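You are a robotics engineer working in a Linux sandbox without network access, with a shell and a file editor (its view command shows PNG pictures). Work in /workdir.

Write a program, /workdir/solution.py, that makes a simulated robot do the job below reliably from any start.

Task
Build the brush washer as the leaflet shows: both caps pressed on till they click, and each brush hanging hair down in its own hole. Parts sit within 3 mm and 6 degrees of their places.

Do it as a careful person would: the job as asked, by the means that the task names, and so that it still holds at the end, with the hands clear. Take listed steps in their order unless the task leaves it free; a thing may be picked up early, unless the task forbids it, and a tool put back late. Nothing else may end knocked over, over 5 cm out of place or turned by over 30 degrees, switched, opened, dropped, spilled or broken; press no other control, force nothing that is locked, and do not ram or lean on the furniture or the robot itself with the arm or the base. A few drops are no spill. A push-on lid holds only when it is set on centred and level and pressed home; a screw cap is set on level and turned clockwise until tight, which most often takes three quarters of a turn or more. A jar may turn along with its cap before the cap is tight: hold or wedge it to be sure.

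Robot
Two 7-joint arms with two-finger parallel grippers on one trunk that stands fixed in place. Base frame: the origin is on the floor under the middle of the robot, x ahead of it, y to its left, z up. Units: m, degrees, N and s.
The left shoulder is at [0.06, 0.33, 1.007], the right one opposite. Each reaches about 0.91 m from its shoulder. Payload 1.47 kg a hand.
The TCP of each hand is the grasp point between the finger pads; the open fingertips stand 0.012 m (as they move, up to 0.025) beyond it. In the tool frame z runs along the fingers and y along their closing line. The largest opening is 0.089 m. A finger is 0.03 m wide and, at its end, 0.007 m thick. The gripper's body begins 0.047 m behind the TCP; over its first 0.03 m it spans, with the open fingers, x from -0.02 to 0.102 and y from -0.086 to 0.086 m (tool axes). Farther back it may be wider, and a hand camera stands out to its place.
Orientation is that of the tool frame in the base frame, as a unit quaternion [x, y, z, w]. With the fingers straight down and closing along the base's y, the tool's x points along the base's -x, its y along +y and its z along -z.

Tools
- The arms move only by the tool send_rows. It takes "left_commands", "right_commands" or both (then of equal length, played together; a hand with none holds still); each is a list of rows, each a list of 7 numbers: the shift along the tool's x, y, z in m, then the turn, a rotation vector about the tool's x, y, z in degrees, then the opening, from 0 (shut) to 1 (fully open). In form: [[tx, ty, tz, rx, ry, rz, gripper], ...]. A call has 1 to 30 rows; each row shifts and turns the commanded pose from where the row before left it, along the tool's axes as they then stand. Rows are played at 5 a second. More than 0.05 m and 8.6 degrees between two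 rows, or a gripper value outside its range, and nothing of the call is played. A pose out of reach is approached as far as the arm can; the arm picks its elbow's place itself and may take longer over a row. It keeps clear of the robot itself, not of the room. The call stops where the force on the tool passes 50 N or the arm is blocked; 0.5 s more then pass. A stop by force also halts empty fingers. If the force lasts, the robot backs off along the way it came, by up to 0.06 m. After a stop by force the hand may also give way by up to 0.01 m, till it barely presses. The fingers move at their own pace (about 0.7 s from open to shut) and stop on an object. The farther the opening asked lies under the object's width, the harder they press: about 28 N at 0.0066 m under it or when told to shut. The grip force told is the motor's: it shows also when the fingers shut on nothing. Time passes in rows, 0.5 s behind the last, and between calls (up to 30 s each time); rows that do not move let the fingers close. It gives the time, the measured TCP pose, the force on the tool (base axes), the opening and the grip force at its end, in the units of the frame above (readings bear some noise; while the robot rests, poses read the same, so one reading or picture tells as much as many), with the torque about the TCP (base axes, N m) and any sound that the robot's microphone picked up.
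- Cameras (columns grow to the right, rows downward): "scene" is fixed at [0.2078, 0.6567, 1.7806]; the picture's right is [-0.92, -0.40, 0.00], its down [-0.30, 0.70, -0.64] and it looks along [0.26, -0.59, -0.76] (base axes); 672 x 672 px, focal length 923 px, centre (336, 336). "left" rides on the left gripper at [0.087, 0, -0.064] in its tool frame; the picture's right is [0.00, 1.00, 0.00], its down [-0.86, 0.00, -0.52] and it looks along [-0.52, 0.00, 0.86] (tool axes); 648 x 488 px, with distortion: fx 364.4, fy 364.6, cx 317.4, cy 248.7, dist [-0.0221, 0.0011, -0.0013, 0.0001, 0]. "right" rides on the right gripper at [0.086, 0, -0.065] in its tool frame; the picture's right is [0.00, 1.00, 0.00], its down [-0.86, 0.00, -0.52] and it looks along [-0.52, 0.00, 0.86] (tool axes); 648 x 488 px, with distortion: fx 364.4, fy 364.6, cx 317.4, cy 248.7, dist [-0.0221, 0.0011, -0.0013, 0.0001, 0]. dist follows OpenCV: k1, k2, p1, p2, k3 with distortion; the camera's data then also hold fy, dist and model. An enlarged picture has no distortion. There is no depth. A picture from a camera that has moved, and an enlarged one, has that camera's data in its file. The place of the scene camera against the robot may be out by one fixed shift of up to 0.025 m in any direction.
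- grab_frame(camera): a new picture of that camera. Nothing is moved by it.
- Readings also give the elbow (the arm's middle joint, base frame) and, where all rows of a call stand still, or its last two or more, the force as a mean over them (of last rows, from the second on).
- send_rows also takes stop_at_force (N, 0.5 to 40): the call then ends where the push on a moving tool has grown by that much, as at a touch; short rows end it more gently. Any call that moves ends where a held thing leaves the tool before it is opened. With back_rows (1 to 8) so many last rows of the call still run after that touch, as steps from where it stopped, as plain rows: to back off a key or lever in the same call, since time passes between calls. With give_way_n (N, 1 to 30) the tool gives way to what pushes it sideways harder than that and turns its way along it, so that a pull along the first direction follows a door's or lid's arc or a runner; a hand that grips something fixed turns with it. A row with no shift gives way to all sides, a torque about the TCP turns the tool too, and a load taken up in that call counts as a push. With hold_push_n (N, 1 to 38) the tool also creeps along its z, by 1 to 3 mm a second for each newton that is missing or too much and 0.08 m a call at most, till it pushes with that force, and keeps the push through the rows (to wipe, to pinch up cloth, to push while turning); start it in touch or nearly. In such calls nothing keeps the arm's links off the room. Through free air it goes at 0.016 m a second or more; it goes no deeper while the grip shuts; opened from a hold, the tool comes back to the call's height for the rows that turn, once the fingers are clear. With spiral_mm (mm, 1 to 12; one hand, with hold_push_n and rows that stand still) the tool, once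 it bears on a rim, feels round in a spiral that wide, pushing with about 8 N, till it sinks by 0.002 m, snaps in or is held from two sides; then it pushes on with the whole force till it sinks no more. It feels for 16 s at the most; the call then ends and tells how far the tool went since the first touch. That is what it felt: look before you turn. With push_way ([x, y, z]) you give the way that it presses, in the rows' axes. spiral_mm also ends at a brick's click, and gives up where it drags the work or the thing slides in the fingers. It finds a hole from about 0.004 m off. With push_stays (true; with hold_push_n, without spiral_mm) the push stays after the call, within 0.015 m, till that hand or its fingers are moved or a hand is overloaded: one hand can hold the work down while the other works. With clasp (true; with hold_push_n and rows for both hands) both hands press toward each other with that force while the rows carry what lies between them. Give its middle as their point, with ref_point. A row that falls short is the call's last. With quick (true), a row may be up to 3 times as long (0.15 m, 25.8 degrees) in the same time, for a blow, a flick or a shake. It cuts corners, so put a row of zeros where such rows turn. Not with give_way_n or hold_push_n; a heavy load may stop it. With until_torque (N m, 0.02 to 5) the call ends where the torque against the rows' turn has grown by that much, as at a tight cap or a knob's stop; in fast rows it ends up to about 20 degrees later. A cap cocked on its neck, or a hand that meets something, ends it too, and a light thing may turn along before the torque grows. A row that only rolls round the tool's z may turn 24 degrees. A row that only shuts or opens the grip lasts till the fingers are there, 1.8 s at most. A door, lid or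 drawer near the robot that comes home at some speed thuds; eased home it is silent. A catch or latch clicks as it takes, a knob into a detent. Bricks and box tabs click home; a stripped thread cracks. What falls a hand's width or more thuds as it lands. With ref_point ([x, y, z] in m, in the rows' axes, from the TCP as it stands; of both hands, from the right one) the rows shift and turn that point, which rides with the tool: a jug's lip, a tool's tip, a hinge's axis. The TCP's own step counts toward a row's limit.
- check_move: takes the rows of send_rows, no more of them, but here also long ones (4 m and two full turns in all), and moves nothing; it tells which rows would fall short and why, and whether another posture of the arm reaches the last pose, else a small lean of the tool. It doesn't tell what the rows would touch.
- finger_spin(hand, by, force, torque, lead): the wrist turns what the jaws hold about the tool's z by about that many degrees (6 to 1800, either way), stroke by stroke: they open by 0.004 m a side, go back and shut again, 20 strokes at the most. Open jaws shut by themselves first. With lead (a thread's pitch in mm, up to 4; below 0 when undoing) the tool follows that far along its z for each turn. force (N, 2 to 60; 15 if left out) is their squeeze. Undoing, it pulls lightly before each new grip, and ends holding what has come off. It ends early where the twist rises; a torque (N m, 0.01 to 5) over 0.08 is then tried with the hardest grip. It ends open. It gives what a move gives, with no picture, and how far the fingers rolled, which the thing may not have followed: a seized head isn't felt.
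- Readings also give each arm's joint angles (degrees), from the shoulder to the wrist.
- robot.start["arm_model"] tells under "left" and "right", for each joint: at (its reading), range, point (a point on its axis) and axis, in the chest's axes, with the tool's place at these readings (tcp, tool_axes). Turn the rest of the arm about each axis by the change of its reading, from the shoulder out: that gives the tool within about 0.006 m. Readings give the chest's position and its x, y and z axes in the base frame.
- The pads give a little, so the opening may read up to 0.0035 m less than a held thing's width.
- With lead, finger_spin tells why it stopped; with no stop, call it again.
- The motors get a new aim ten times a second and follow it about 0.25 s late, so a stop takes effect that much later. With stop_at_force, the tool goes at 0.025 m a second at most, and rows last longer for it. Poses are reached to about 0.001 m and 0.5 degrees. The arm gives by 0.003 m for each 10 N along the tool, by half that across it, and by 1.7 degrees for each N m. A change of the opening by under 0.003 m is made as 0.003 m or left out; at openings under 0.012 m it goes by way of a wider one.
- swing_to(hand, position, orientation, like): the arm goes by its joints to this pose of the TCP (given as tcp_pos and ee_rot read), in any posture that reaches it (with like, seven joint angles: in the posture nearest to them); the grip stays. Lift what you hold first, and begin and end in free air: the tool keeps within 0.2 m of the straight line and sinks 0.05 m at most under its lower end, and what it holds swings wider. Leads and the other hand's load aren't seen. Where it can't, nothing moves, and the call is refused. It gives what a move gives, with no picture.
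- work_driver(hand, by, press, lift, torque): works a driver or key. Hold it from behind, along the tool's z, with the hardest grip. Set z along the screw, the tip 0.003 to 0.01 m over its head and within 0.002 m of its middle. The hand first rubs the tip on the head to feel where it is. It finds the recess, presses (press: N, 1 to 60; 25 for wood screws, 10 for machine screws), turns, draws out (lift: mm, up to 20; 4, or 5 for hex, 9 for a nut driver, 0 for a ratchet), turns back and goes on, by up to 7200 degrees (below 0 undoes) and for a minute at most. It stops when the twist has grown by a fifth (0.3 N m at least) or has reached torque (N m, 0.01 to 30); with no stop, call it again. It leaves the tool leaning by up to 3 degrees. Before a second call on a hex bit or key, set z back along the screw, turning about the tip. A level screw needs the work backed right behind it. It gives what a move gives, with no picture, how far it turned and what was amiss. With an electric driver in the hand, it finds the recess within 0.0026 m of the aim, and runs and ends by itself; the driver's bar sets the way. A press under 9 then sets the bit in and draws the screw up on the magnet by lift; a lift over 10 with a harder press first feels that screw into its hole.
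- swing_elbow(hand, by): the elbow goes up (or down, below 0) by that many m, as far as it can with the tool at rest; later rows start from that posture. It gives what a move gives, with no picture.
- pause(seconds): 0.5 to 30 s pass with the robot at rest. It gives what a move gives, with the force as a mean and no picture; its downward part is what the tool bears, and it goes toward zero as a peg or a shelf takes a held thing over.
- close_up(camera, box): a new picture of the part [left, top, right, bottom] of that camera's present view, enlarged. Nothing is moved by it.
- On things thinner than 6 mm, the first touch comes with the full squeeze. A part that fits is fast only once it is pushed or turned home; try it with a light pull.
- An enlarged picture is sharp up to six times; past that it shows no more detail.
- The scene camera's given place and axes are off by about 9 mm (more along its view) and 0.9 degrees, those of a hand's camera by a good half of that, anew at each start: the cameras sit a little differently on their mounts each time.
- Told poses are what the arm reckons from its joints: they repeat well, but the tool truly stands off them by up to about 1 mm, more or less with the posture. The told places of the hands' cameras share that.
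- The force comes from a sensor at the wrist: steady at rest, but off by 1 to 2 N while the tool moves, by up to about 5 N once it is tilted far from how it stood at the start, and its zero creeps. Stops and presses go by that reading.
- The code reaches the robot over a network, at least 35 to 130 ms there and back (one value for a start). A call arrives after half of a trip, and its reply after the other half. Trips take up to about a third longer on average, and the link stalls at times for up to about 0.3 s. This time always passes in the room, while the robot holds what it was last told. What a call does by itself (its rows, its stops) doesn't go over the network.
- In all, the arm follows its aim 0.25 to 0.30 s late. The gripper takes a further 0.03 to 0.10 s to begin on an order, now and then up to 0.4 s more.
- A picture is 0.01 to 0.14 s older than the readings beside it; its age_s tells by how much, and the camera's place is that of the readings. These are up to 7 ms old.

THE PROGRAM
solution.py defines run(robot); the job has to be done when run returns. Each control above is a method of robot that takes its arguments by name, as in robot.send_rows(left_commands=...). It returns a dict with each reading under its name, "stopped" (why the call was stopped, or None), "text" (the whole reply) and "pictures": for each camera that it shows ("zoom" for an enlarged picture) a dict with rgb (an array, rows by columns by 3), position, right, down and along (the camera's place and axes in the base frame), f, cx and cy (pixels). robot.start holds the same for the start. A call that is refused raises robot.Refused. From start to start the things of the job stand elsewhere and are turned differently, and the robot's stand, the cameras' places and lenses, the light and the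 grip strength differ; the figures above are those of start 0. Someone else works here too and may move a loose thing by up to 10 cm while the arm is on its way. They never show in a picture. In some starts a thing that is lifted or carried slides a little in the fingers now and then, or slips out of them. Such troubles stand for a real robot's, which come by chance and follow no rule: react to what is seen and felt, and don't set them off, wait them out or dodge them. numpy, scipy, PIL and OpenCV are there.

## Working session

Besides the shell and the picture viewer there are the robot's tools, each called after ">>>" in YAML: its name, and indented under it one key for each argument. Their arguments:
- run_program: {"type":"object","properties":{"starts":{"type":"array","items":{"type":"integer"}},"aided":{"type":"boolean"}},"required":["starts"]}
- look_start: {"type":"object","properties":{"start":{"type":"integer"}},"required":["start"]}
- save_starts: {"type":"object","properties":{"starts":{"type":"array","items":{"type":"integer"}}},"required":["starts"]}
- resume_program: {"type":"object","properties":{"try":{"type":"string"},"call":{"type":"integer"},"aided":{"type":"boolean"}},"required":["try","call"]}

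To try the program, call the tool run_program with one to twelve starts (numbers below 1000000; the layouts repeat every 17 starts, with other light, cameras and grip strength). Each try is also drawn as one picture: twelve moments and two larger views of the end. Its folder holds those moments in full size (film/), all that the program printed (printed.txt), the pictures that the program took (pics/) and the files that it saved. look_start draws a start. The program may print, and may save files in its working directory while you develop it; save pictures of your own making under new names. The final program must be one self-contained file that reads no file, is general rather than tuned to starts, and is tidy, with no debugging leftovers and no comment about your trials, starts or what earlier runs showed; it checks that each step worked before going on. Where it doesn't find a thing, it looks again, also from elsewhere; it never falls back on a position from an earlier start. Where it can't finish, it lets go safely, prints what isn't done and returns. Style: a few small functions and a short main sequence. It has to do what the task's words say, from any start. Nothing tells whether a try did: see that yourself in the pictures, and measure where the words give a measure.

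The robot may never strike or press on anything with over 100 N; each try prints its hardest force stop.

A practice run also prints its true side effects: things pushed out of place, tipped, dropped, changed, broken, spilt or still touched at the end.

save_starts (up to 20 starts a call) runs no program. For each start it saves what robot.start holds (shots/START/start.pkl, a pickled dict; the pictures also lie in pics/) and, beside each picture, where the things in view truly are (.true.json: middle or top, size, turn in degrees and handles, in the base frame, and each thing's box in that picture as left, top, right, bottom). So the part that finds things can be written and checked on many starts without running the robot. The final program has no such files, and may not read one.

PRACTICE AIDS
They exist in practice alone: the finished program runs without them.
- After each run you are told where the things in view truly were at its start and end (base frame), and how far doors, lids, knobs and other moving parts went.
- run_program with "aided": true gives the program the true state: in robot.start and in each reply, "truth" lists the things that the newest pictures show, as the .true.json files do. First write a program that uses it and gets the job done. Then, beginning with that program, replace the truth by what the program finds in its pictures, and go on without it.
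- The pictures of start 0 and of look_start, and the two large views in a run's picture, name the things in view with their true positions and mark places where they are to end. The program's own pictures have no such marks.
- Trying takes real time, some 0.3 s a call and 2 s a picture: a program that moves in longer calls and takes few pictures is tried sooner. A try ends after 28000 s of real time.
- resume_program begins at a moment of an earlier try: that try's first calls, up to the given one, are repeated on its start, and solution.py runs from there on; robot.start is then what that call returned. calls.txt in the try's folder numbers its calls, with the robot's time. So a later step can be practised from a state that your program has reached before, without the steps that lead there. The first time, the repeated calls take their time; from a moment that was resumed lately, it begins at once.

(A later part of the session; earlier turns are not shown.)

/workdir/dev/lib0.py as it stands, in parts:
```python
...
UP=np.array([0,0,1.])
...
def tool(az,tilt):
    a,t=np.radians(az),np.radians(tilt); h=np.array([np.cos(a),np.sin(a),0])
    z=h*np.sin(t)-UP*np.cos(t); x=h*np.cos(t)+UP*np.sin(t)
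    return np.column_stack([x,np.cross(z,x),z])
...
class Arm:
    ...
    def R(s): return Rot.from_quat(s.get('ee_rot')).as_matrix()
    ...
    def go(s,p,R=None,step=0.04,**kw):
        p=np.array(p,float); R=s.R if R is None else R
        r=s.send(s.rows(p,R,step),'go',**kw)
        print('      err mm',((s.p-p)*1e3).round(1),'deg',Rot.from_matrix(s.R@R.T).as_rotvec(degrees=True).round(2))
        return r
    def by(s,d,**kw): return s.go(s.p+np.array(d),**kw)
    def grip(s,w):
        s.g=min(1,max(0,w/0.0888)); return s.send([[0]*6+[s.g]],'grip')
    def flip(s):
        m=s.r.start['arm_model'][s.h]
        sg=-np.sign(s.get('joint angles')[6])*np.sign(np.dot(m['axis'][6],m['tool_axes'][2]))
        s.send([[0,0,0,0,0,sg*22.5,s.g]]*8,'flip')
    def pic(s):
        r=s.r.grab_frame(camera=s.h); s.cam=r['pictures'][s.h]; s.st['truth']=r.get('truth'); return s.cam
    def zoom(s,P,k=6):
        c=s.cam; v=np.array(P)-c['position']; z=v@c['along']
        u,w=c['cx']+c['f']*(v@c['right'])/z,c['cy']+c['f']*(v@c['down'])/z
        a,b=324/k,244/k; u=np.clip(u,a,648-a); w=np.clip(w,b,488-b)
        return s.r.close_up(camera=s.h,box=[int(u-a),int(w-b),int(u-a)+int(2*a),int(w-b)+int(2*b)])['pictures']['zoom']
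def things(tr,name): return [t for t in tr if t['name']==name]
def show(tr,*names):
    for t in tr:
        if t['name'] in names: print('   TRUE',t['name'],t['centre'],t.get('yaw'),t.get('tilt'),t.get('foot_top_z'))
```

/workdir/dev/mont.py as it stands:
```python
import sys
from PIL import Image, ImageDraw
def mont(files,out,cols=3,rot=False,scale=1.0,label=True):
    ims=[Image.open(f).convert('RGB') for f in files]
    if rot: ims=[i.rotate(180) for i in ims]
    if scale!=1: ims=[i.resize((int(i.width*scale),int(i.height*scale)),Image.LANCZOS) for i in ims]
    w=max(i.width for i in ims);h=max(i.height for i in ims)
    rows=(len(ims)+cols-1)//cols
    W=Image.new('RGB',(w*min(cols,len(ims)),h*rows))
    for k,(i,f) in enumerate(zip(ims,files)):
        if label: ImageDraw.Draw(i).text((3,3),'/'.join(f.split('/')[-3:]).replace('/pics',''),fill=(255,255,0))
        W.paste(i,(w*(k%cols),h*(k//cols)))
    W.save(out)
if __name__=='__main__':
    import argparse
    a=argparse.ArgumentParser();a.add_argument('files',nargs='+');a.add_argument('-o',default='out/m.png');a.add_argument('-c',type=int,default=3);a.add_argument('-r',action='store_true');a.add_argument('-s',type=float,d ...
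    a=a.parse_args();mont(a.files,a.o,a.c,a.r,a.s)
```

View /workdir/out/a.png

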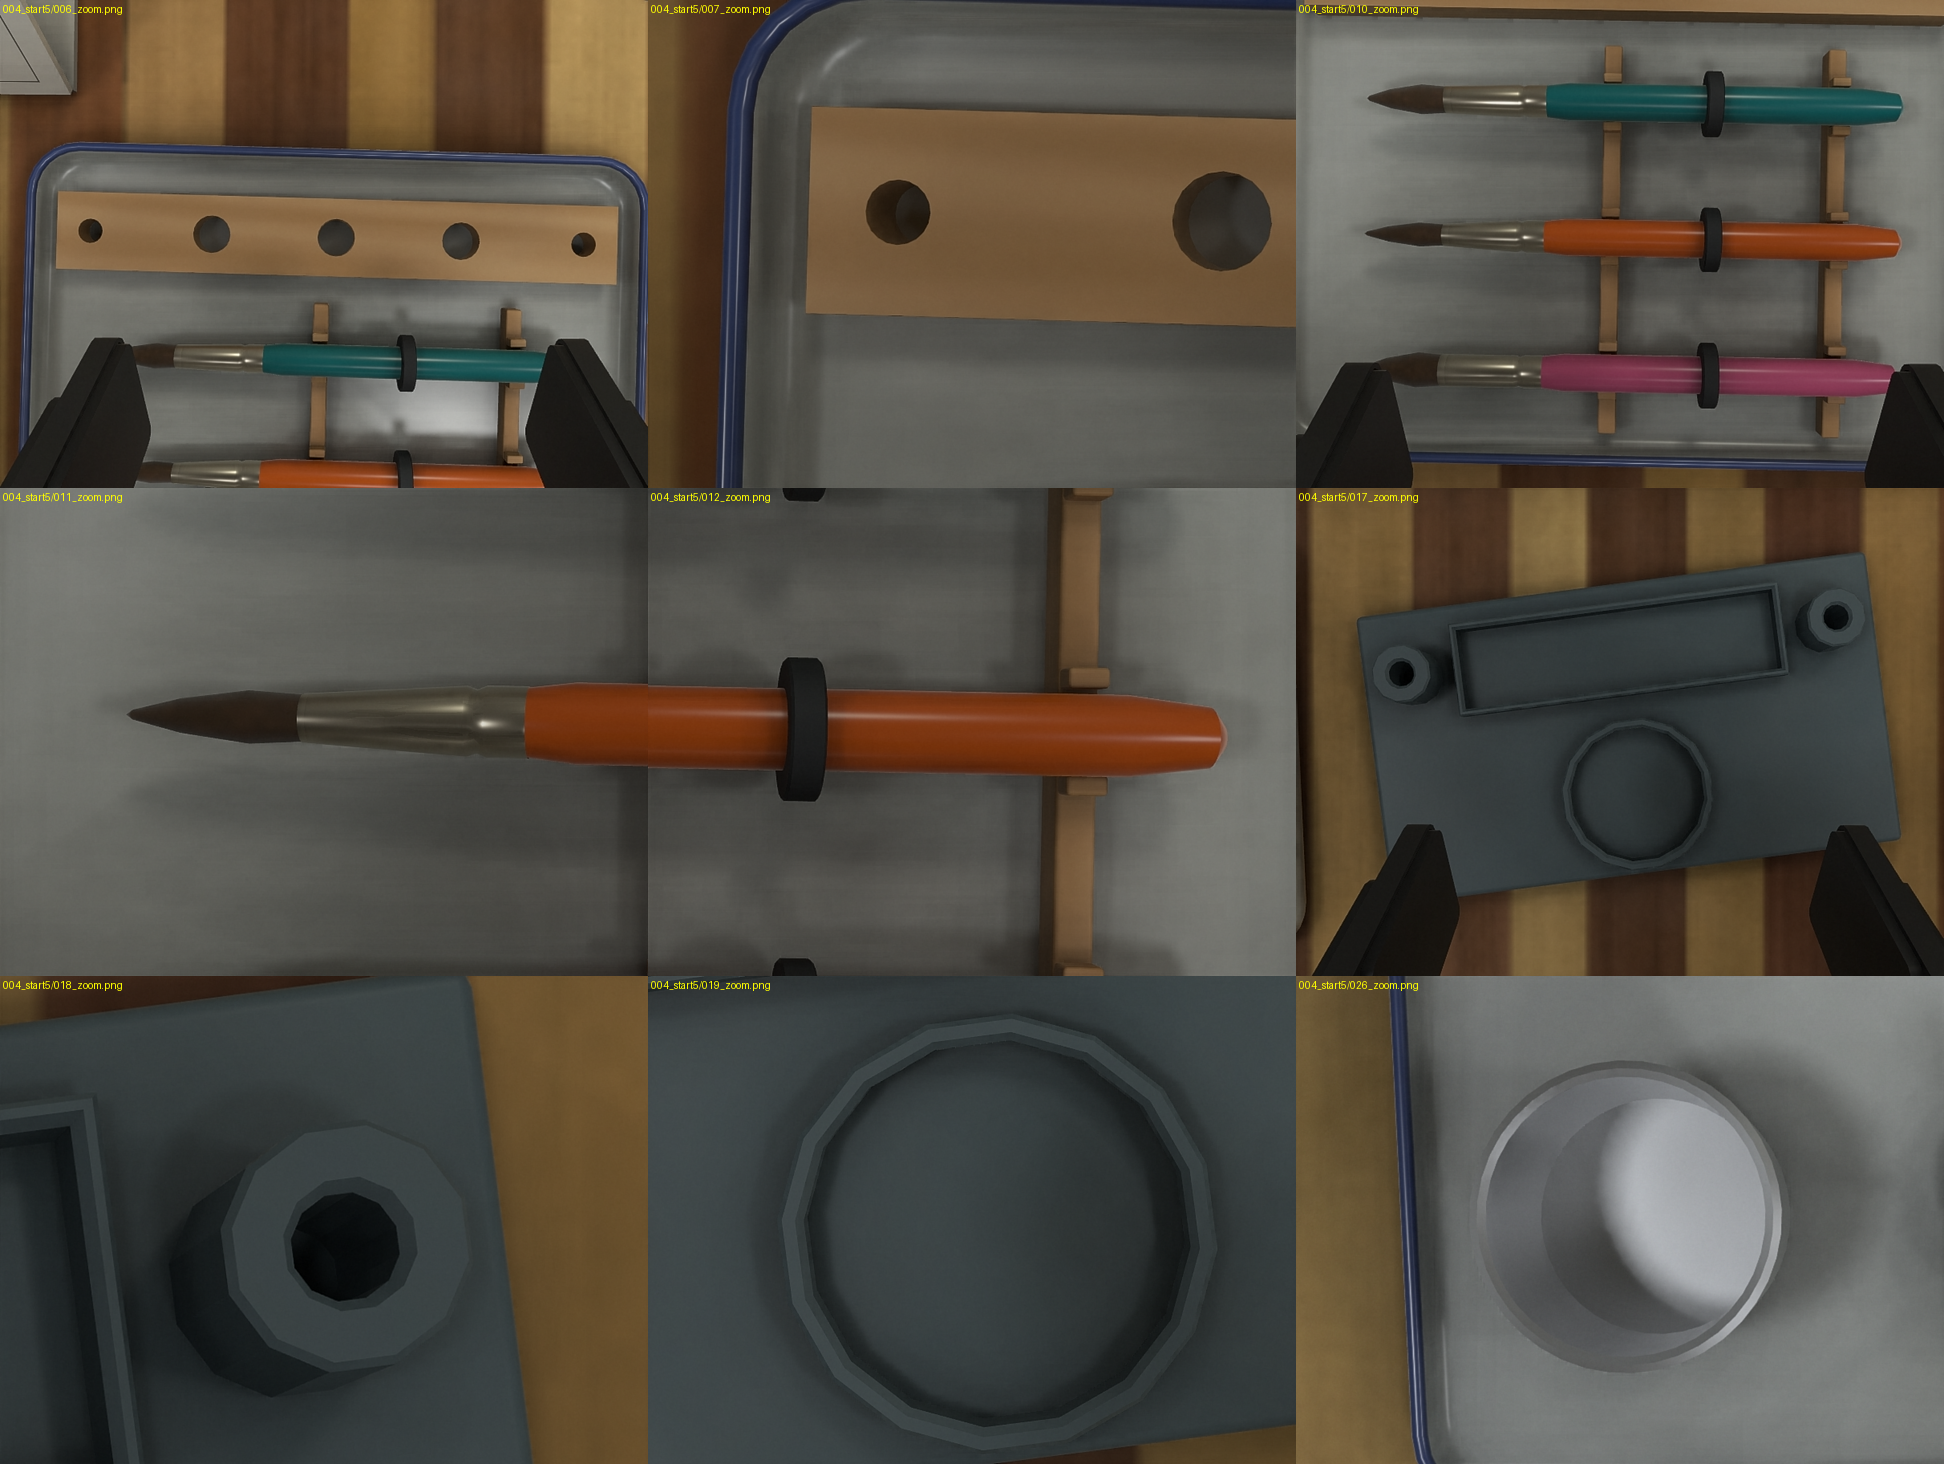

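View /workdir/out/b.png

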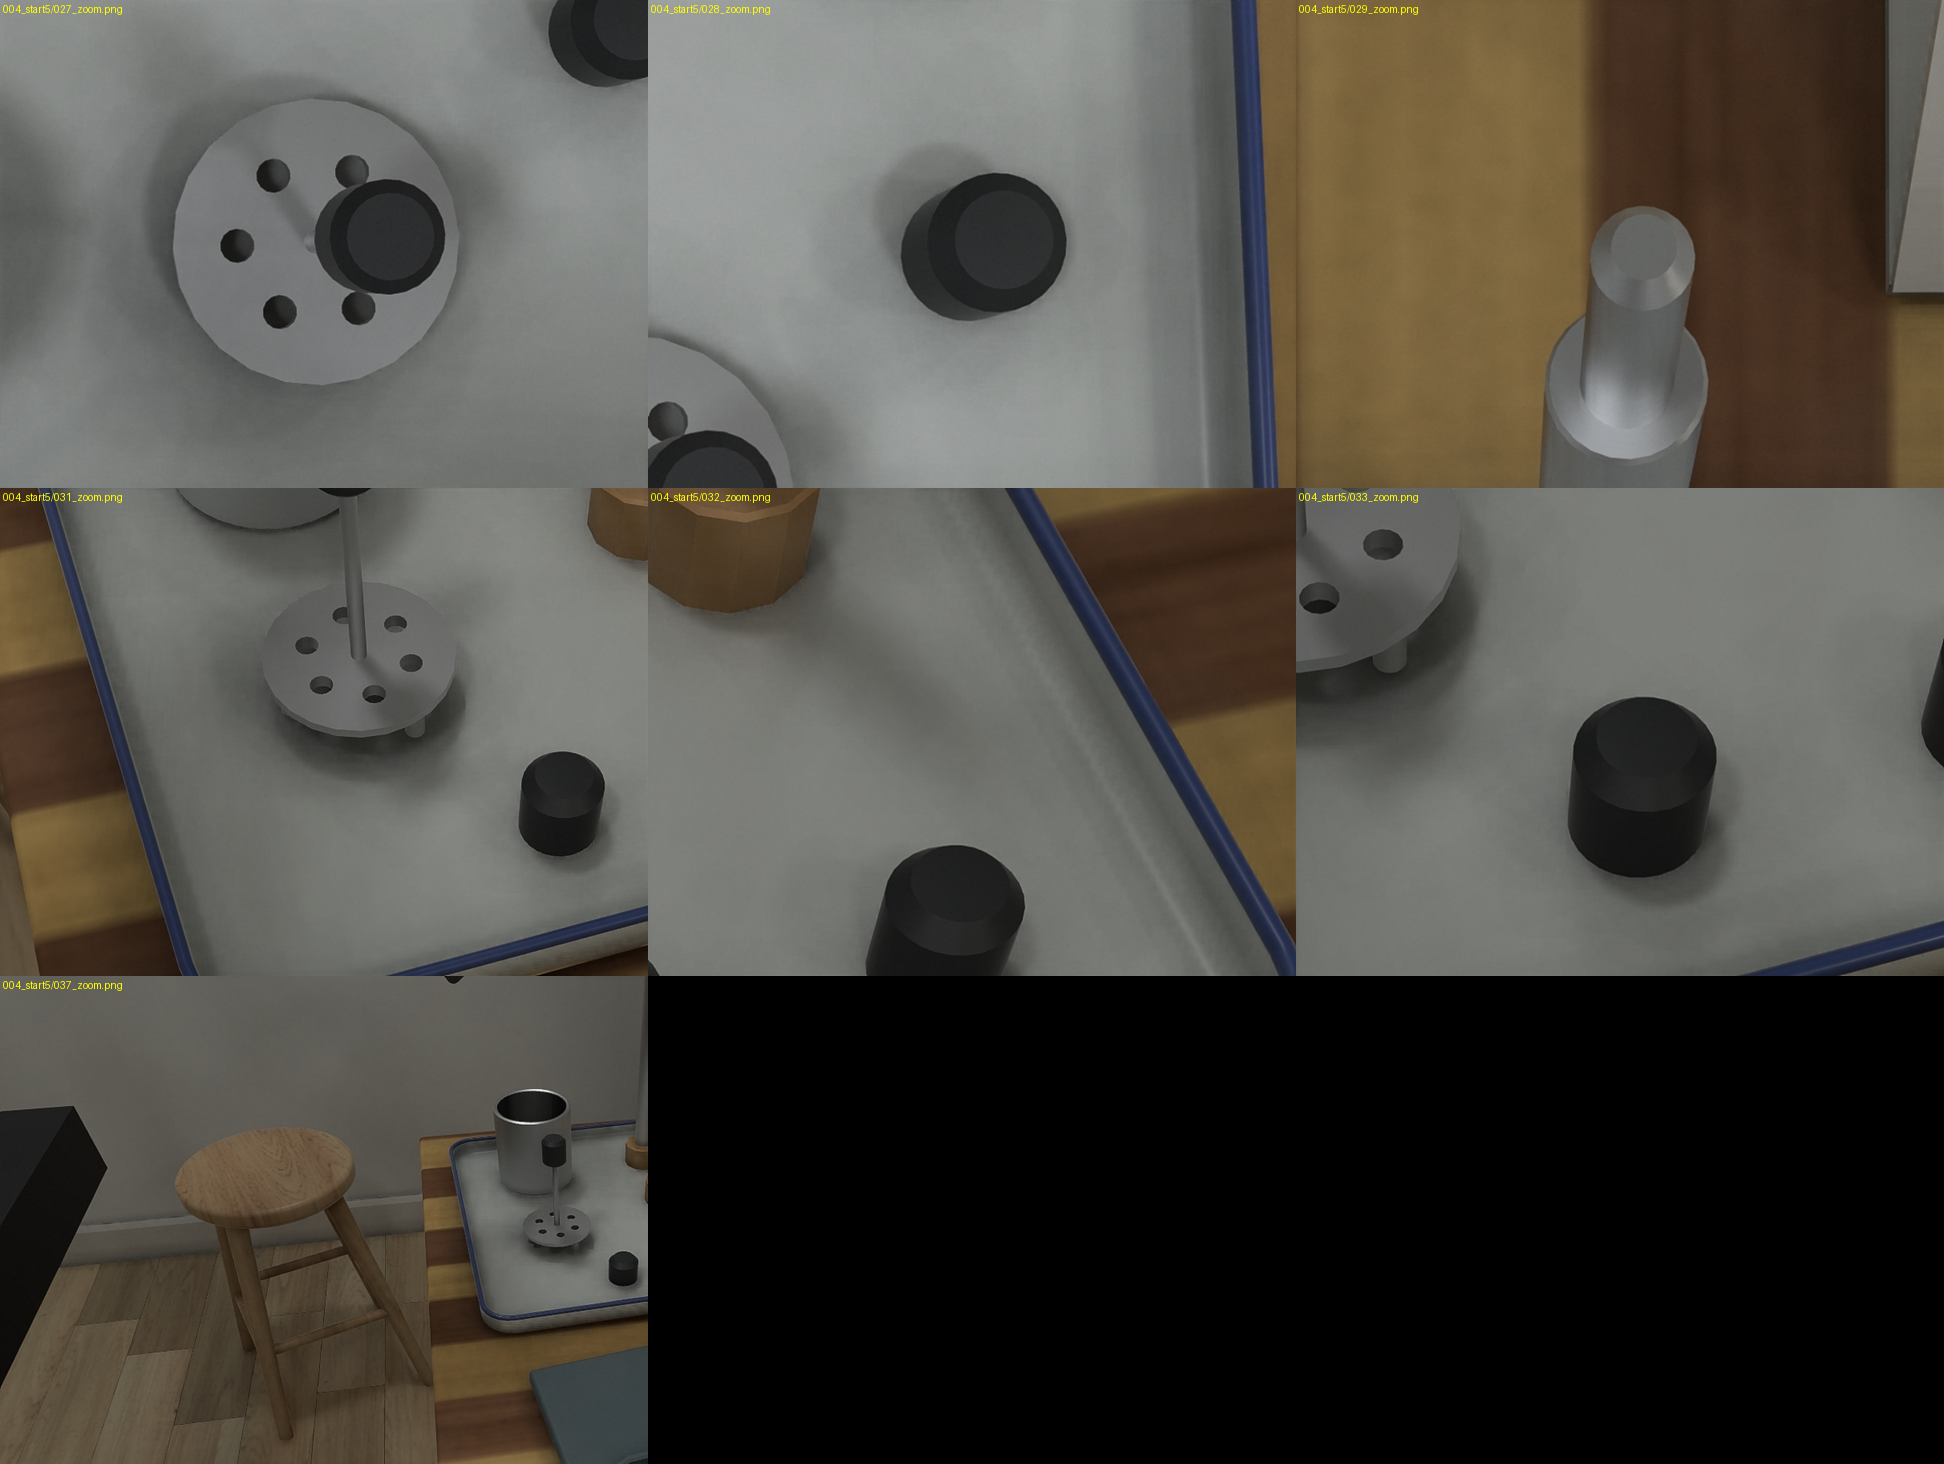

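```bash
cd /workdir; sed -i 's/if not l.startswith((.left_.,.right_.,.chest.,.clock.,.truth.))/if not l.startswith(("left","right","chest","clock","truth"))/' dev/lib0.py; cat > dev/e2.py <<'EOF'
def run(robot):
    st={'last':robot.start}; L=Arm(robot,'left',st); R=Arm(robot,'right',st); tr=robot.start['truth']
    c=lambda n,i=0:np.array(things(tr,n)[i]['centre'])
    L.flip(); R.flip()
    base=c('washer base'); a=np.radians(things(tr,'washer base')[0]['yaw']); bx=np.array([np.cos(a),np.sin(a),0]); by=np.cross(UP,bx)
    base[2]=0
    R.go([0.60,-0.36,1.0],tool(75,80))
    # side view of the left hand
    L.go([0.62,-0.05,0.93],tool(-10,31)); L.grip(0.02); R.pic(); R.zoom(L.p,5); L.pic(); L.grip(0.0888); R.pic(); R.zoom(L.p,5)
    def pick(P,T,w,zl):
        L.go([P[0],P[1],zl+0.02],T); L.grip(w); L.pic(); L.go(P+[0,0,.02],T); L.go(P,T,step=0.01); L.grip(0); L.go([P[0],P[1],zl],T); L.pic()
    def put(P,T,zl,w,f=5):
        L.go([P[0],P[1],zl],T); L.go(P+[0,0,.03],T); L.pic(); R.pic(); R.zoom([P[0],P[1],0.8],3); L.go(P-[0,0,.004],T,step=0.005,stop_at_force=f); L.grip(w); L.go(L.p+[0,0,.06],T); L.pic()
    ring=base-0.030*by
    P=c('rinsing pot'); T=tool(-10,31); g=np.array([0,0,0.806])-0.002*T[:,2]
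    pick(P*[1,1,0]+g,T,0.085,0.90); T=tool(-30,31); g=np.array([0,0,0.810])-0.002*T[:,2]
    put(ring+g,T,0.90,0.08); show(st['truth'],'rinsing pot','washer base')
    P=c('pot sieve'); T=tool(-20,31); g=np.array([0,0,0.830])-0.012*T[:,2]
    pick(P*[1,1,0]+g,T,0.04,0.92); g[2]+=0.007
    put(ring+g,T,0.92,0.035); show(st['truth'],'rinsing pot','washer base','pot sieve')
    for i,s in ((0,-1),(1,1)):
        P=c('washer post',i); T=tool(-15,33); g=np.array([0,0,0.885])-0.010*T[:,2]
        pick(P*[1,1,0]+g,T,0.035,0.98); 
        T=tool(-35,33 if s<0 else 45); 
        if s>0: T=tool(-40,33)
        g=np.array([0,0,0.885+0.004])-0.010*T[:,2]
        put(base+0.036*by+s*0.095*bx+g,T,0.98,0.035); show(st['truth'],'washer post','washer base')
EOF
cat dev/lib0.py dev/e2.py > solution.py
```

```text
(no output)
```

>>> run_program:
  starts: [5]
  aided: true

```text
start 5: the program ran to its end; ended at 86 s after 79 calls; force stops 0; side effects: none; picture: runs/005_start5/film.png
truly, at the start (base frame, m): washer base middle [0.64, -0.137, 0.774], turned -83.0 degrees; rinsing pot middle [0.592, 0.205, 0.792], turned -87.0 degrees; pot sieve middle [0.596, 0.115, 0.801], turned -87.0 degrees; washer post middle [0.682, 0.214, 0.845], turned -87.0 degrees; washer post middle [0.685, 0.154, 0.845], turned -87.0 degrees; brush rail middle [0.711, -0.422, 0.769], turned -91.0 degrees; orange brush middle [0.621, -0.423, 0.778], turned -1.0 degrees; teal brush middle [0.665, -0.423, 0.778], turned -1.0 degrees; pink brush middle [0.577, -0.422, 0.778], turned -1.0 degrees; post cap middle [0.688, 0.064, 0.772], turned -87.0 degrees; post cap middle [0.634, 0.062, 0.772], turned -87.0 degrees
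truly, at the end (base frame, m): washer base middle [0.64, -0.137, 0.774], turned -83.0 degrees; rinsing pot middle [0.61, -0.14, 0.8], turned -108.0 degrees; pot sieve middle [0.61, -0.139, 0.813], turned -88.0 degrees; washer post middle [0.664, -0.039, 0.853], turned -107.0 degrees; washer post middle [0.689, -0.226, 0.853], turned -118.0 degrees; brush rail middle [0.711, -0.422, 0.769], turned -91.0 degrees; orange brush middle [0.621, -0.423, 0.778], turned -1.0 degrees; teal brush middle [0.665, -0.423, 0.778], turned -1.0 degrees; pink brush middle [0.577, -0.422, 0.778], turned -1.0 degrees; post cap middle [0.689, 0.064, 0.772], turned -87.0 degrees; post cap middle [0.634, 0.061, 0.772], turned -87.0 degrees; washer leaflet middle [0.865, -0.105, 0.893], turned -90.0 degrees; hanging part tray middle [0.646, -0.421, 0.768], turned -91.0 degrees; brush drawer middle [0.696, -0.06, 0.648], slid to 0.0 (shut 0.0, open 0.3); flower painting middle [0.943, -0.42, 0.761], its own corners [[0.864, -0.338, 0.762], [0.875, -0.507, 0.763], [1.02, -0.5, 0.762], [1.014, -0.335, 0.762]], 100% lying open; blank sheet middle [0.63, -0.66, 0.76], its own corners [[0.549, -0.583, 0.761], [0.561, -0.748, 0.761], [0.71, -0.737, 0.761], [0.699, -0.573, 0.761]], 100% lying open
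truly, parts that move: brush drawer slides from 0 (shut) to 300 (open) mm: 0 at the start, 0 to 0 on the way, 0 at the end
05, 0.05] w 0.0348 0.1 q [4, 30, 31, 96, -24, 27, 11] []
      err mm [-0.3  0.1  0. ] deg [-0.04  0.25  0.12]
   TRUE washer base [0.64, -0.137, 0.774] -83.0 0 [0.76, 0.788]
   TRUE washer post [0.664, -0.039, 0.853] -107.0 1 [0.774, 0.933]
   TRUE washer post [0.685, 0.152, 0.845] -92.0 2 [0.765, 0.925]
69.6 go left [0.6801 0.1556 1.0002] F [-0.8, -0.4, 0.5] T [0.04, -0.07, 0.05] w 0.0348 0.1 q [-11, 14, 28, 109, -14, 26, 10] []
      err mm [0.4 0.2 0.2] deg [ 0.09 -0.08 -0.32]
70.5 grip left [0.6806 0.1557 1.0005] F [-0.4, -0.4, 0.8] T [0.07, 0.0, 0.06] w 0.0348 0.0 q [-10, 14, 28, 109, -14, 26, 10] []
71.8 go left [0.6796 0.1544 0.9142] F [-0.2, -0.4, 0.6] T [0.05, 0.0, 0.04] w 0.0348 0.0 q [-5, 21, 20, 114, -24, 14, 18] []
      err mm [-0.1 -1.   0.8] deg [-0.08 -0.28 -0.23]
73.2 go left [0.68   0.1552 0.8924] F [-0.4, -0.8, 0.3] T [0.1, -0.03, 0.07] w 0.0348 0.0 q [-2, 23, 17, 115, -27, 11, 21] []
      err mm [ 0.3 -0.2 -1. ] deg [-0.08 -0.17  0.23]
74.4 grip left [0.6805 0.1554 0.8933] F [-0.6, -1.0, 1.2] T [0.02, -0.05, 0.06] w 0.0137 28.6 q [-3, 23, 18, 114, -26, 12, 21] []
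75.8 go left [0.6787 0.1554 0.9796] F [-0.2, -0.5, -0.1] T [0.06, 0.01, 0.05] w 0.0137 27.8 q [-9, 15, 26, 111, -16, 23, 12] []
      err mm [-1.  -0.  -0.4] deg [-0.11 -0.13  0.36]
79.2 go left [ 0.6808 -0.2232  0.9796] F [-0.1, -0.4, 0.3] T [0.1, 0.04, 0.04] w 0.0137 28.1 q [38, 69, 25, 21, -27, 59, 7] []
      err mm [-2.3  0.2 -0.4] deg [ 0.09 -0.08 -0.35]
80.2 go left [ 0.6849 -0.223   0.9291] F [-0.4, -0.9, 0.3] T [0.14, -0.02, 0.09] w 0.0137 27.6 q [33, 65, 24, 39, -28, 46, 11] []
      err mm [1.8 0.4 1.7] deg [-0.09 -0.21  0.12]
82.9 go left [ 0.6841 -0.2232  0.9019] F [1.3, -0.1, 0.0] T [0.16, -0.34, 0.12] w 0.0137 28.3 q [33, 66, 23, 42, -29, 43, 12] ["stopped in row 8 (left hand): the force on the tool changed by as much as was asked; the commanded pose now lies on the row's line, as far along as the tool got"]
      err mm [1.  0.2 8.5] deg [ 0.1  -0.01  0.17]
84.0 grip left [ 0.683  -0.2232  0.9016] F [-0.5, -0.6, 0.3] T [0.09, -0.04, 0.07] w 0.0348 0.1 q [32, 65, 24, 43, -28, 43, 12] []
85.4 go left [ 0.6831 -0.2234  0.9621] F [-0.3, -0.6, 0.2] T [0.08, -0.03, 0.06] w 0.0348 0.0 q [36, 67, 24, 29, -26, 54, 9] []
      err mm [ 0.1 -0.2  0.5] deg [ 0.09  0.19 -0.02]
   TRUE washer base [0.64, -0.137, 0.774] -83.0 0 [0.76, 0.788]
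   TRUE washer post [0.664, -0.039, 0.853] -107.0 1 [0.774, 0.933]
   TRUE washer post [0.689, -0.226, 0.853] -118.0 1 [0.774, 0.933]
```

```bash
cd /workdir; grep -B1 -A6 "stopped" runs/005_start5/printed.txt | grep -v "err mm" | cut -c1-190 | head -32; P=runs/005_start5/pics; ls $P/*.png | xargs -n1 basename | tr '\n' ' '; python3 dev/mont.py $(ls $P/*zoom.png) -c 3 -o out/a.png;  python3 dev/mont.py $(ls $P/*left.png | tail -n +2| head -16) -c 4 -s 0.75 -o out/b.png
```

```text
31.4 go left [ 0.6107 -0.1402  0.8173] F [-1.0, -0.2, 1.1] T [0.09, -0.01, 0.09] w 0.0568 27.9 q [27, 46, 16, 89, -45, 20, 44] ["stopped in row 7 (left hand): the force on the tool changed b
32.4 grip left [ 0.6097 -0.1397  0.817 ] F [-0.4, -0.7, 0.5] T [0.11, -0.03, 0.07] w 0.0804 0.2 q [27, 45, 16, 90, -46, 20, 44] []
33.4 go left [ 0.6087 -0.1403  0.8762] F [-0.5, -0.6, 0.0] T [0.1, -0.08, 0.08] w 0.0804 0.0 q [24, 40, 21, 90, -40, 27, 39] []
   TRUE washer base [0.64, -0.137, 0.774] -83.0 0 [0.76, 0.788]
   TRUE rinsing pot [0.611, -0.141, 0.8] -108.0 0 [0.772, 0.828]
--
47.0 go left [ 0.6046 -0.1375  0.8529] F [-0.2, -0.6, 0.9] T [0.02, -0.03, 0.04] w 0.016 27.8 q [28, 41, 17, 89, -47, 28, 56] ["stopped in row 7 (left hand): the force on the tool changed by
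48.2 grip left [ 0.6054 -0.1381  0.8527] F [-0.3, -0.2, 0.0] T [0.05, -0.04, 0.03] w 0.0352 0.2 q [28, 41, 17, 89, -47, 28, 56] []
49.3 go left [ 0.604  -0.1382  0.9122] F [-0.4, -0.4, 0.6] T [0.07, -0.02, 0.05] w 0.0352 0.1 q [26, 36, 21, 88, -42, 34, 51] []
   TRUE washer base [0.64, -0.137, 0.774] -83.0 0 [0.76, 0.788]
   TRUE rinsing pot [0.61, -0.14, 0.8] -108.0 0 [0.772, 0.828]
--
65.8 go left [ 0.6608 -0.035   0.9023] F [-0.3, -0.9, 0.9] T [0.07, -0.05, 0.07] w 0.0141 27.9 q [7, 34, 27, 99, -29, 19, 15] ["stopped in row 7 (left hand): the force on the tool changed by
66.9 grip left [ 0.6603 -0.0347  0.9019] F [-0.3, -0.6, 0.6] T [0.11, -0.02, 0.06] w 0.0348 0.0 q [7, 34, 27, 99, -29, 20, 15] []
67.9 go left [ 0.66   -0.0346  0.9619] F [-0.2, -0.6, 0.0] T [0.07, -0.05, 0.05] w 0.0348 0.1 q [4, 30, 31, 96, -24, 27, 11] []
   TRUE washer base [0.64, -0.137, 0.774] -83.0 0 [0.76, 0.788]
   TRUE washer post [0.664, -0.039, 0.853] -107.0 1 [0.774, 0.933]
--
82.9 go left [ 0.6841 -0.2232  0.9019] F [1.3, -0.1, 0.0] T [0.16, -0.34, 0.12] w 0.0137 28.3 q [33, 66, 23, 42, -29, 43, 12] ["stopped in row 8 (left hand): the force on the tool changed by
84.0 grip left [ 0.683  -0.2232  0.9016] F [-0.5, -0.6, 0.3] T [0.09, -0.04, 0.07] w 0.0348 0.1 q [32, 65, 24, 43, -28, 43, 12] []
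85.4 go left [ 0.6831 -0.2234  0.9621] F [-0.3, -0.6, 0.2] T [0.08, -0.03, 0.06] w 0.0348 0.0 q [36, 67, 24, 29, -26, 54, 9] []
   TRUE washer base [0.64, -0.137, 0.774] -83.0 0 [0.76, 0.788]
   TRUE washer post [0.664, -0.039, 0.853] -107.0 1 [0.774, 0.933]
000_left.png 000_right.png 000_scene.png 008_right.png 009_zoom.png 010_left.png 012_right.png 013_zoom.png 016_left.png 023_left.png 027_left.png 028_right.png 029_zoom.png 033_left.png 037_left.png 043_left.png 046_left.png 047_right.png 048_zoom.png 053_left.png 057_left.png 063_left.png 066_left.png 067_right.png 068_zoom.png 073_left.png 077_left.png 083_left.png 086_left.png 087_right.png 088_zoom.png 093_left.png 
```

View /workdir/out/a.png

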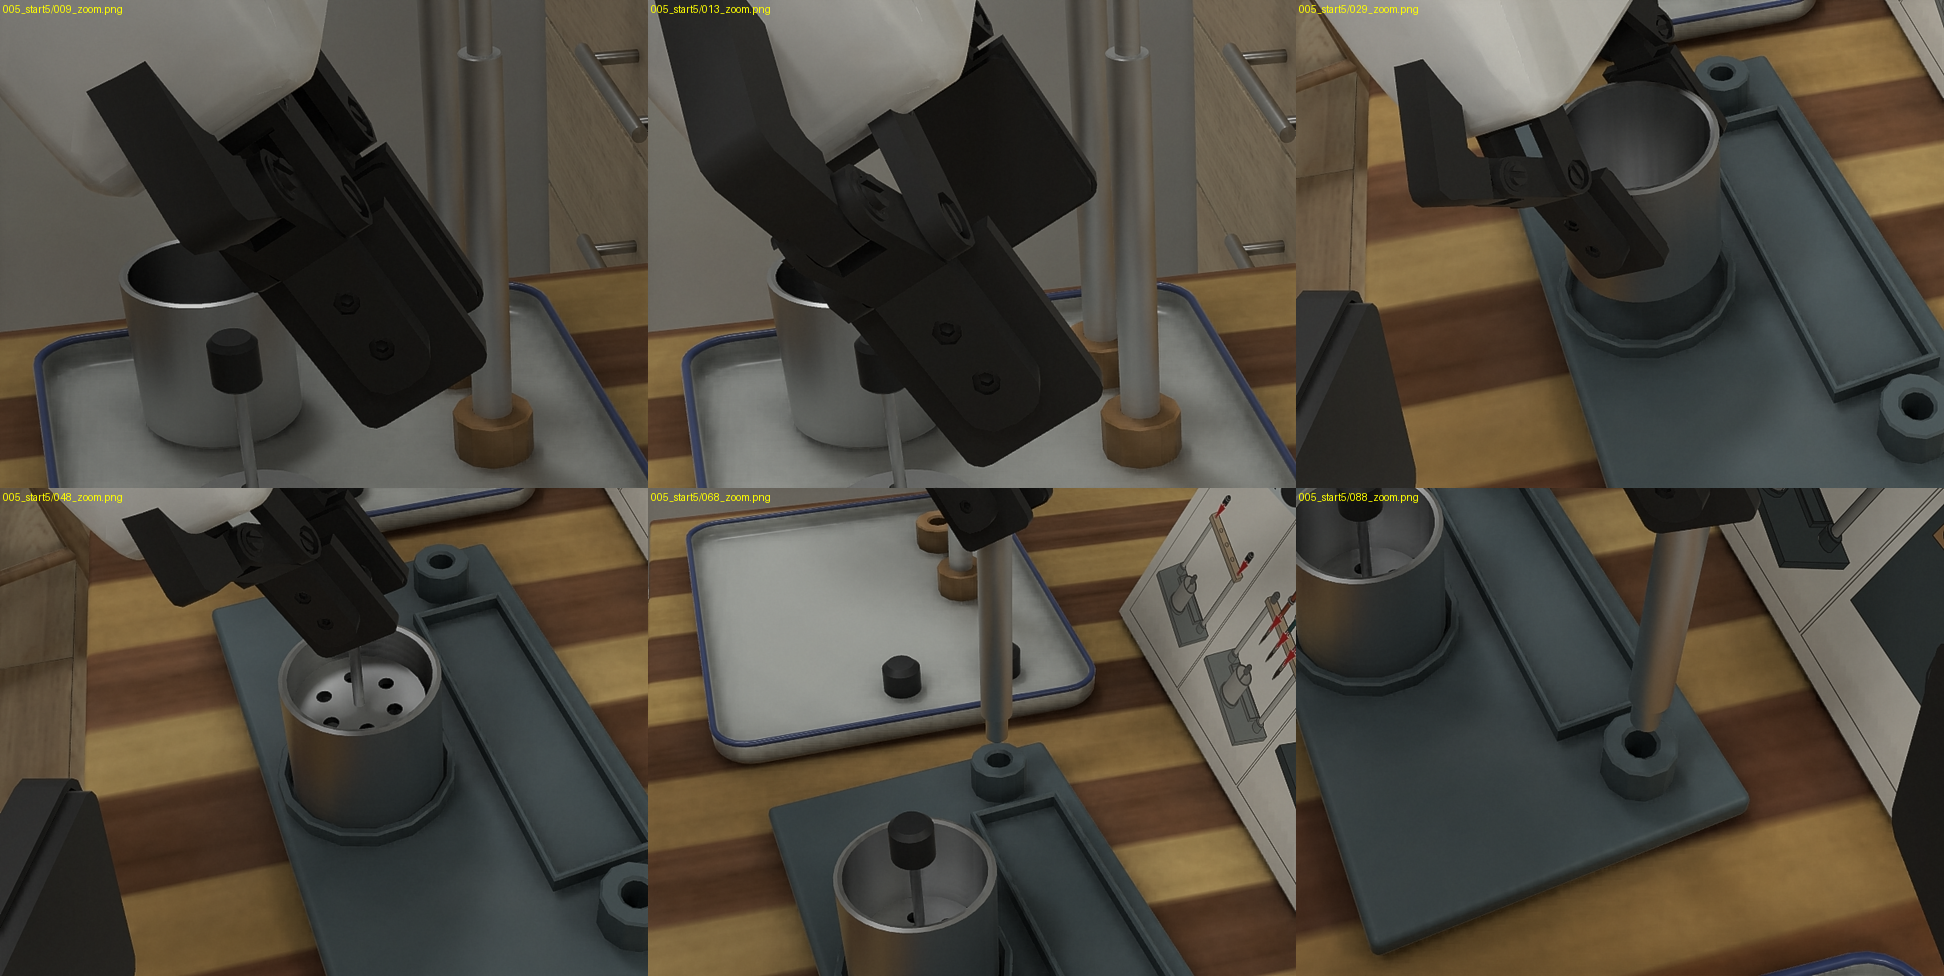

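View /workdir/out/b.png

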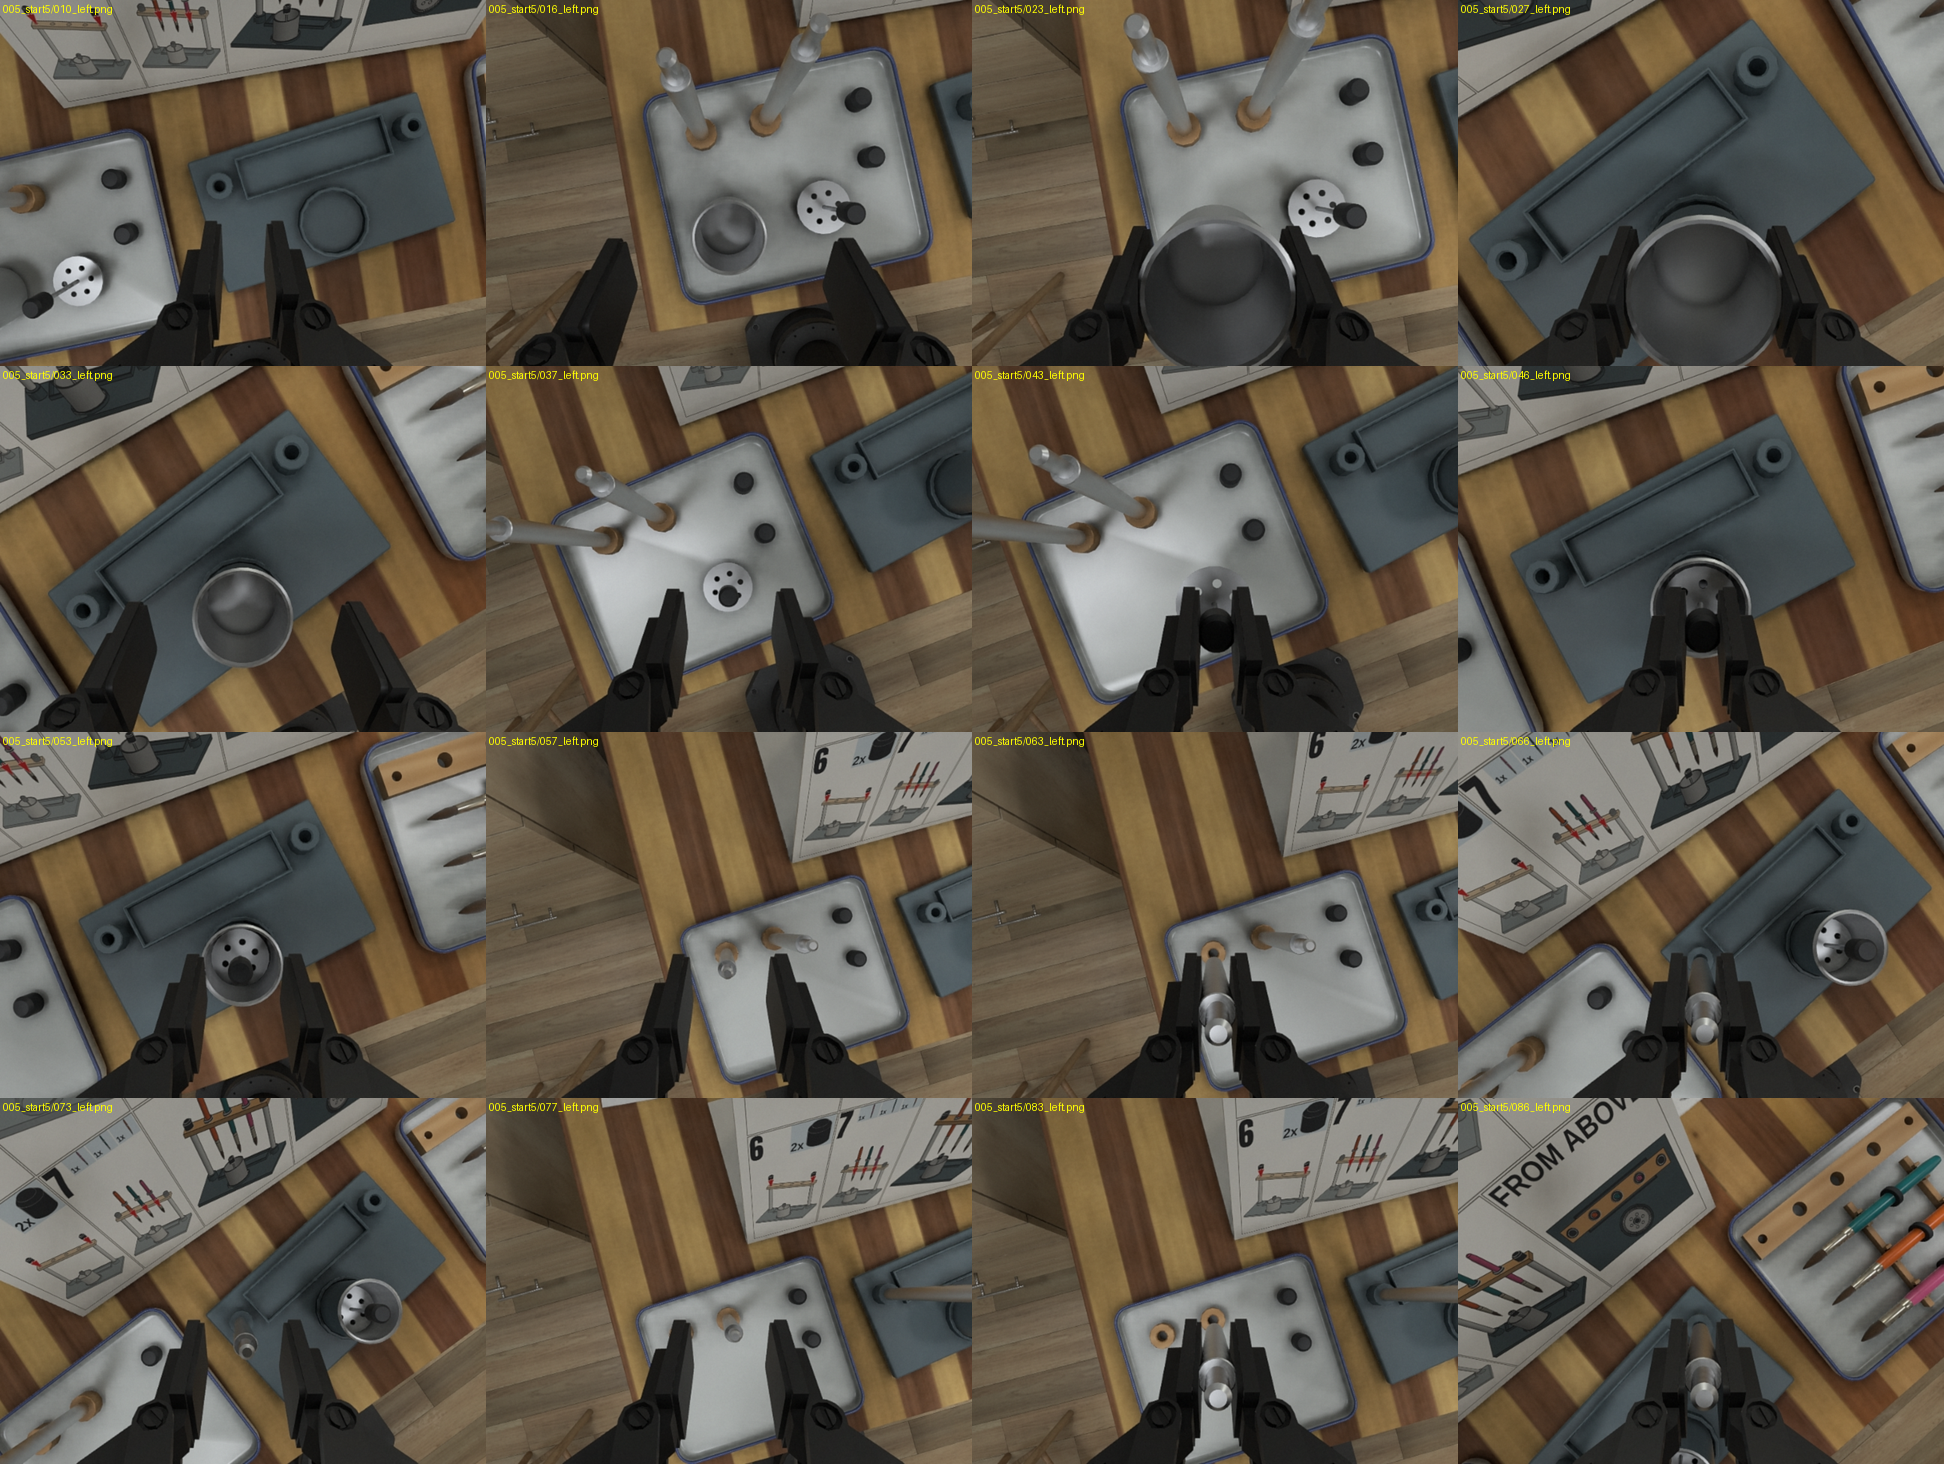

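```bash
cd /workdir; tail -3 runs/005_start5/calls.txt; cat > dev/e3.py <<'EOF'
def tipz(w): return np.sqrt(.055**2-(w/2-.009)**2)-.030
def run(robot):
    print(robot.start.keys())
    st={'last':robot.start}; L=Arm(robot,'left',st); R=Arm(robot,'right',st)
    r=robot.grab_frame(camera='scene'); tr=r['truth']
    c=lambda n,i=0:np.array(things(tr,n)[i]['centre'])
    def tell(*n):
        r=robot.grab_frame(camera='scene'); show(r['truth'],*n); return r['truth']
    base=c('washer base'); a=np.radians(things(tr,'washer base')[0]['yaw']); bx=np.array([np.cos(a),np.sin(a),0]); by=np.cross(UP,bx)
    base[2]=0; mid=base+.036*by
    L.go([0.6,-0.05,1.05],tool(-35,35)); L.go([0.52,0.12,1.03],tool(-55,75))
    # rail
    P=c('brush rail'); T=tool(89,20); corner=T@np.array([-.013,0,.0246])
    g=P*[1,1,0]+[0,-0.012,0.766]-corner
    R.go([0.62,-0.42,1.0],tool(89,40)); R.go(g+[0,0,.1],T); R.grip(0.036); R.pic(); R.go(g+[0,0,.02],T); R.go(g,T,step=.01,stop_at_force=6); R.grip(0); off=R.R.T@(P-R.p)
    R.by([0,0,.03]); R.pic(); R.go([g[0]-.02,g[1],1.0],T); 
    tips=[2*np.array(t['centre'])*[1,1,0]-(mid+s*.095*bx) for t,s in zip(sorted(things(tr,'washer post'),key=lambda t:-t['centre'][1]),(-1,1))]
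    print('tips',tips,np.linalg.norm(tips[0]-tips[1]))
    u=(tips[0]-tips[1]); u/=np.linalg.norm(u); az=np.degrees(np.arctan2(u[1],u[0]))
    T=tool(az,20); C=(tips[0]+tips[1])/2
    R.go(C+[0,0,.955]-T@off,T); R.go(C+[0,0,.942]-T@off,T); R.pic(); L.pic(); L.zoom(tips[0]+[0,0,.933],5); L.zoom(tips[1]+[0,0,.933],6)
    R.go(C+[0,0,.912]-T@off,T,step=.004,stop_at_force=4); L.pic(); L.zoom(tips[0]+[0,0,.933],5)
    tell('brush rail','washer post','washer base')
    T=tool(97,20); R.go(mid+[0,0,(R.p+R.R@off)[2]]-T@off,T); tell('brush rail','washer post','washer base')
    R.grip(0.045); R.by([0,0,.06]); tell('brush rail','washer post','washer base')
    R.go([0.58,-0.38,1.05],tool(60,75)); R.pic()
    # cap 1
    for i,s in ((0,1),(1,-1)):
        P=c('post cap',i); T=tool(-25,31); corner=T@np.array([-.011,0,.023])
        g=P*[1,1,0]+[0,0,0.7695]-corner
        L.go([g[0],g[1],1.03],T); L.grip(.035); L.go(g+[0,0,.02],T); L.go(g,T,step=.01,stop_at_force=6); L.grip(0); off=L.R.T@(P-L.p); L.by([0,0,.03]); L.pic(); L.zoom(L.p+L.R@off,4)
        L.go([g[0],g[1],1.0],T); T=tool(-35,31)
        tr2=tell('washer post'); t=sorted(things(tr2,'washer post'),key=lambda t:-t['centre'][1])[(s+1)//2]
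        tip=2*np.array(t['centre'])*[1,1,0]-(mid+s*.095*bx)
        L.go(tip+[0,0,.97]-T@off,T); L.go(tip+[0,0,.946]-T@off,T); R.pic(); R.zoom(tip+[0,0,.935],6)
        L.go(tip+[0,0,.925]-T@off,T,step=.003,stop_at_force=4); print('cap z',L.p+L.R@off); R.zoom(tip+[0,0,.935],6); tell('post cap','washer post')
        for k in range(5):
            r=L.by([0,0,-.003],step=.003,stop_at_force=38); print('cap z',L.p+L.R@off)
            if 'click' in r['text']: break
        R.zoom(tip+[0,0,.935],6); tell('post cap','washer post','brush rail','washer base')
        L.by([0,0,.002]); L.grip(.035); L.by([0,0,.06]); tell('post cap','washer post','brush rail','washer base')
EOF
cat dev/lib0.py dev/e3.py > solution.py
```

```text
77 84.0 s send_rows
78 85.4 s send_rows
79 85.5 s grab_frame
```

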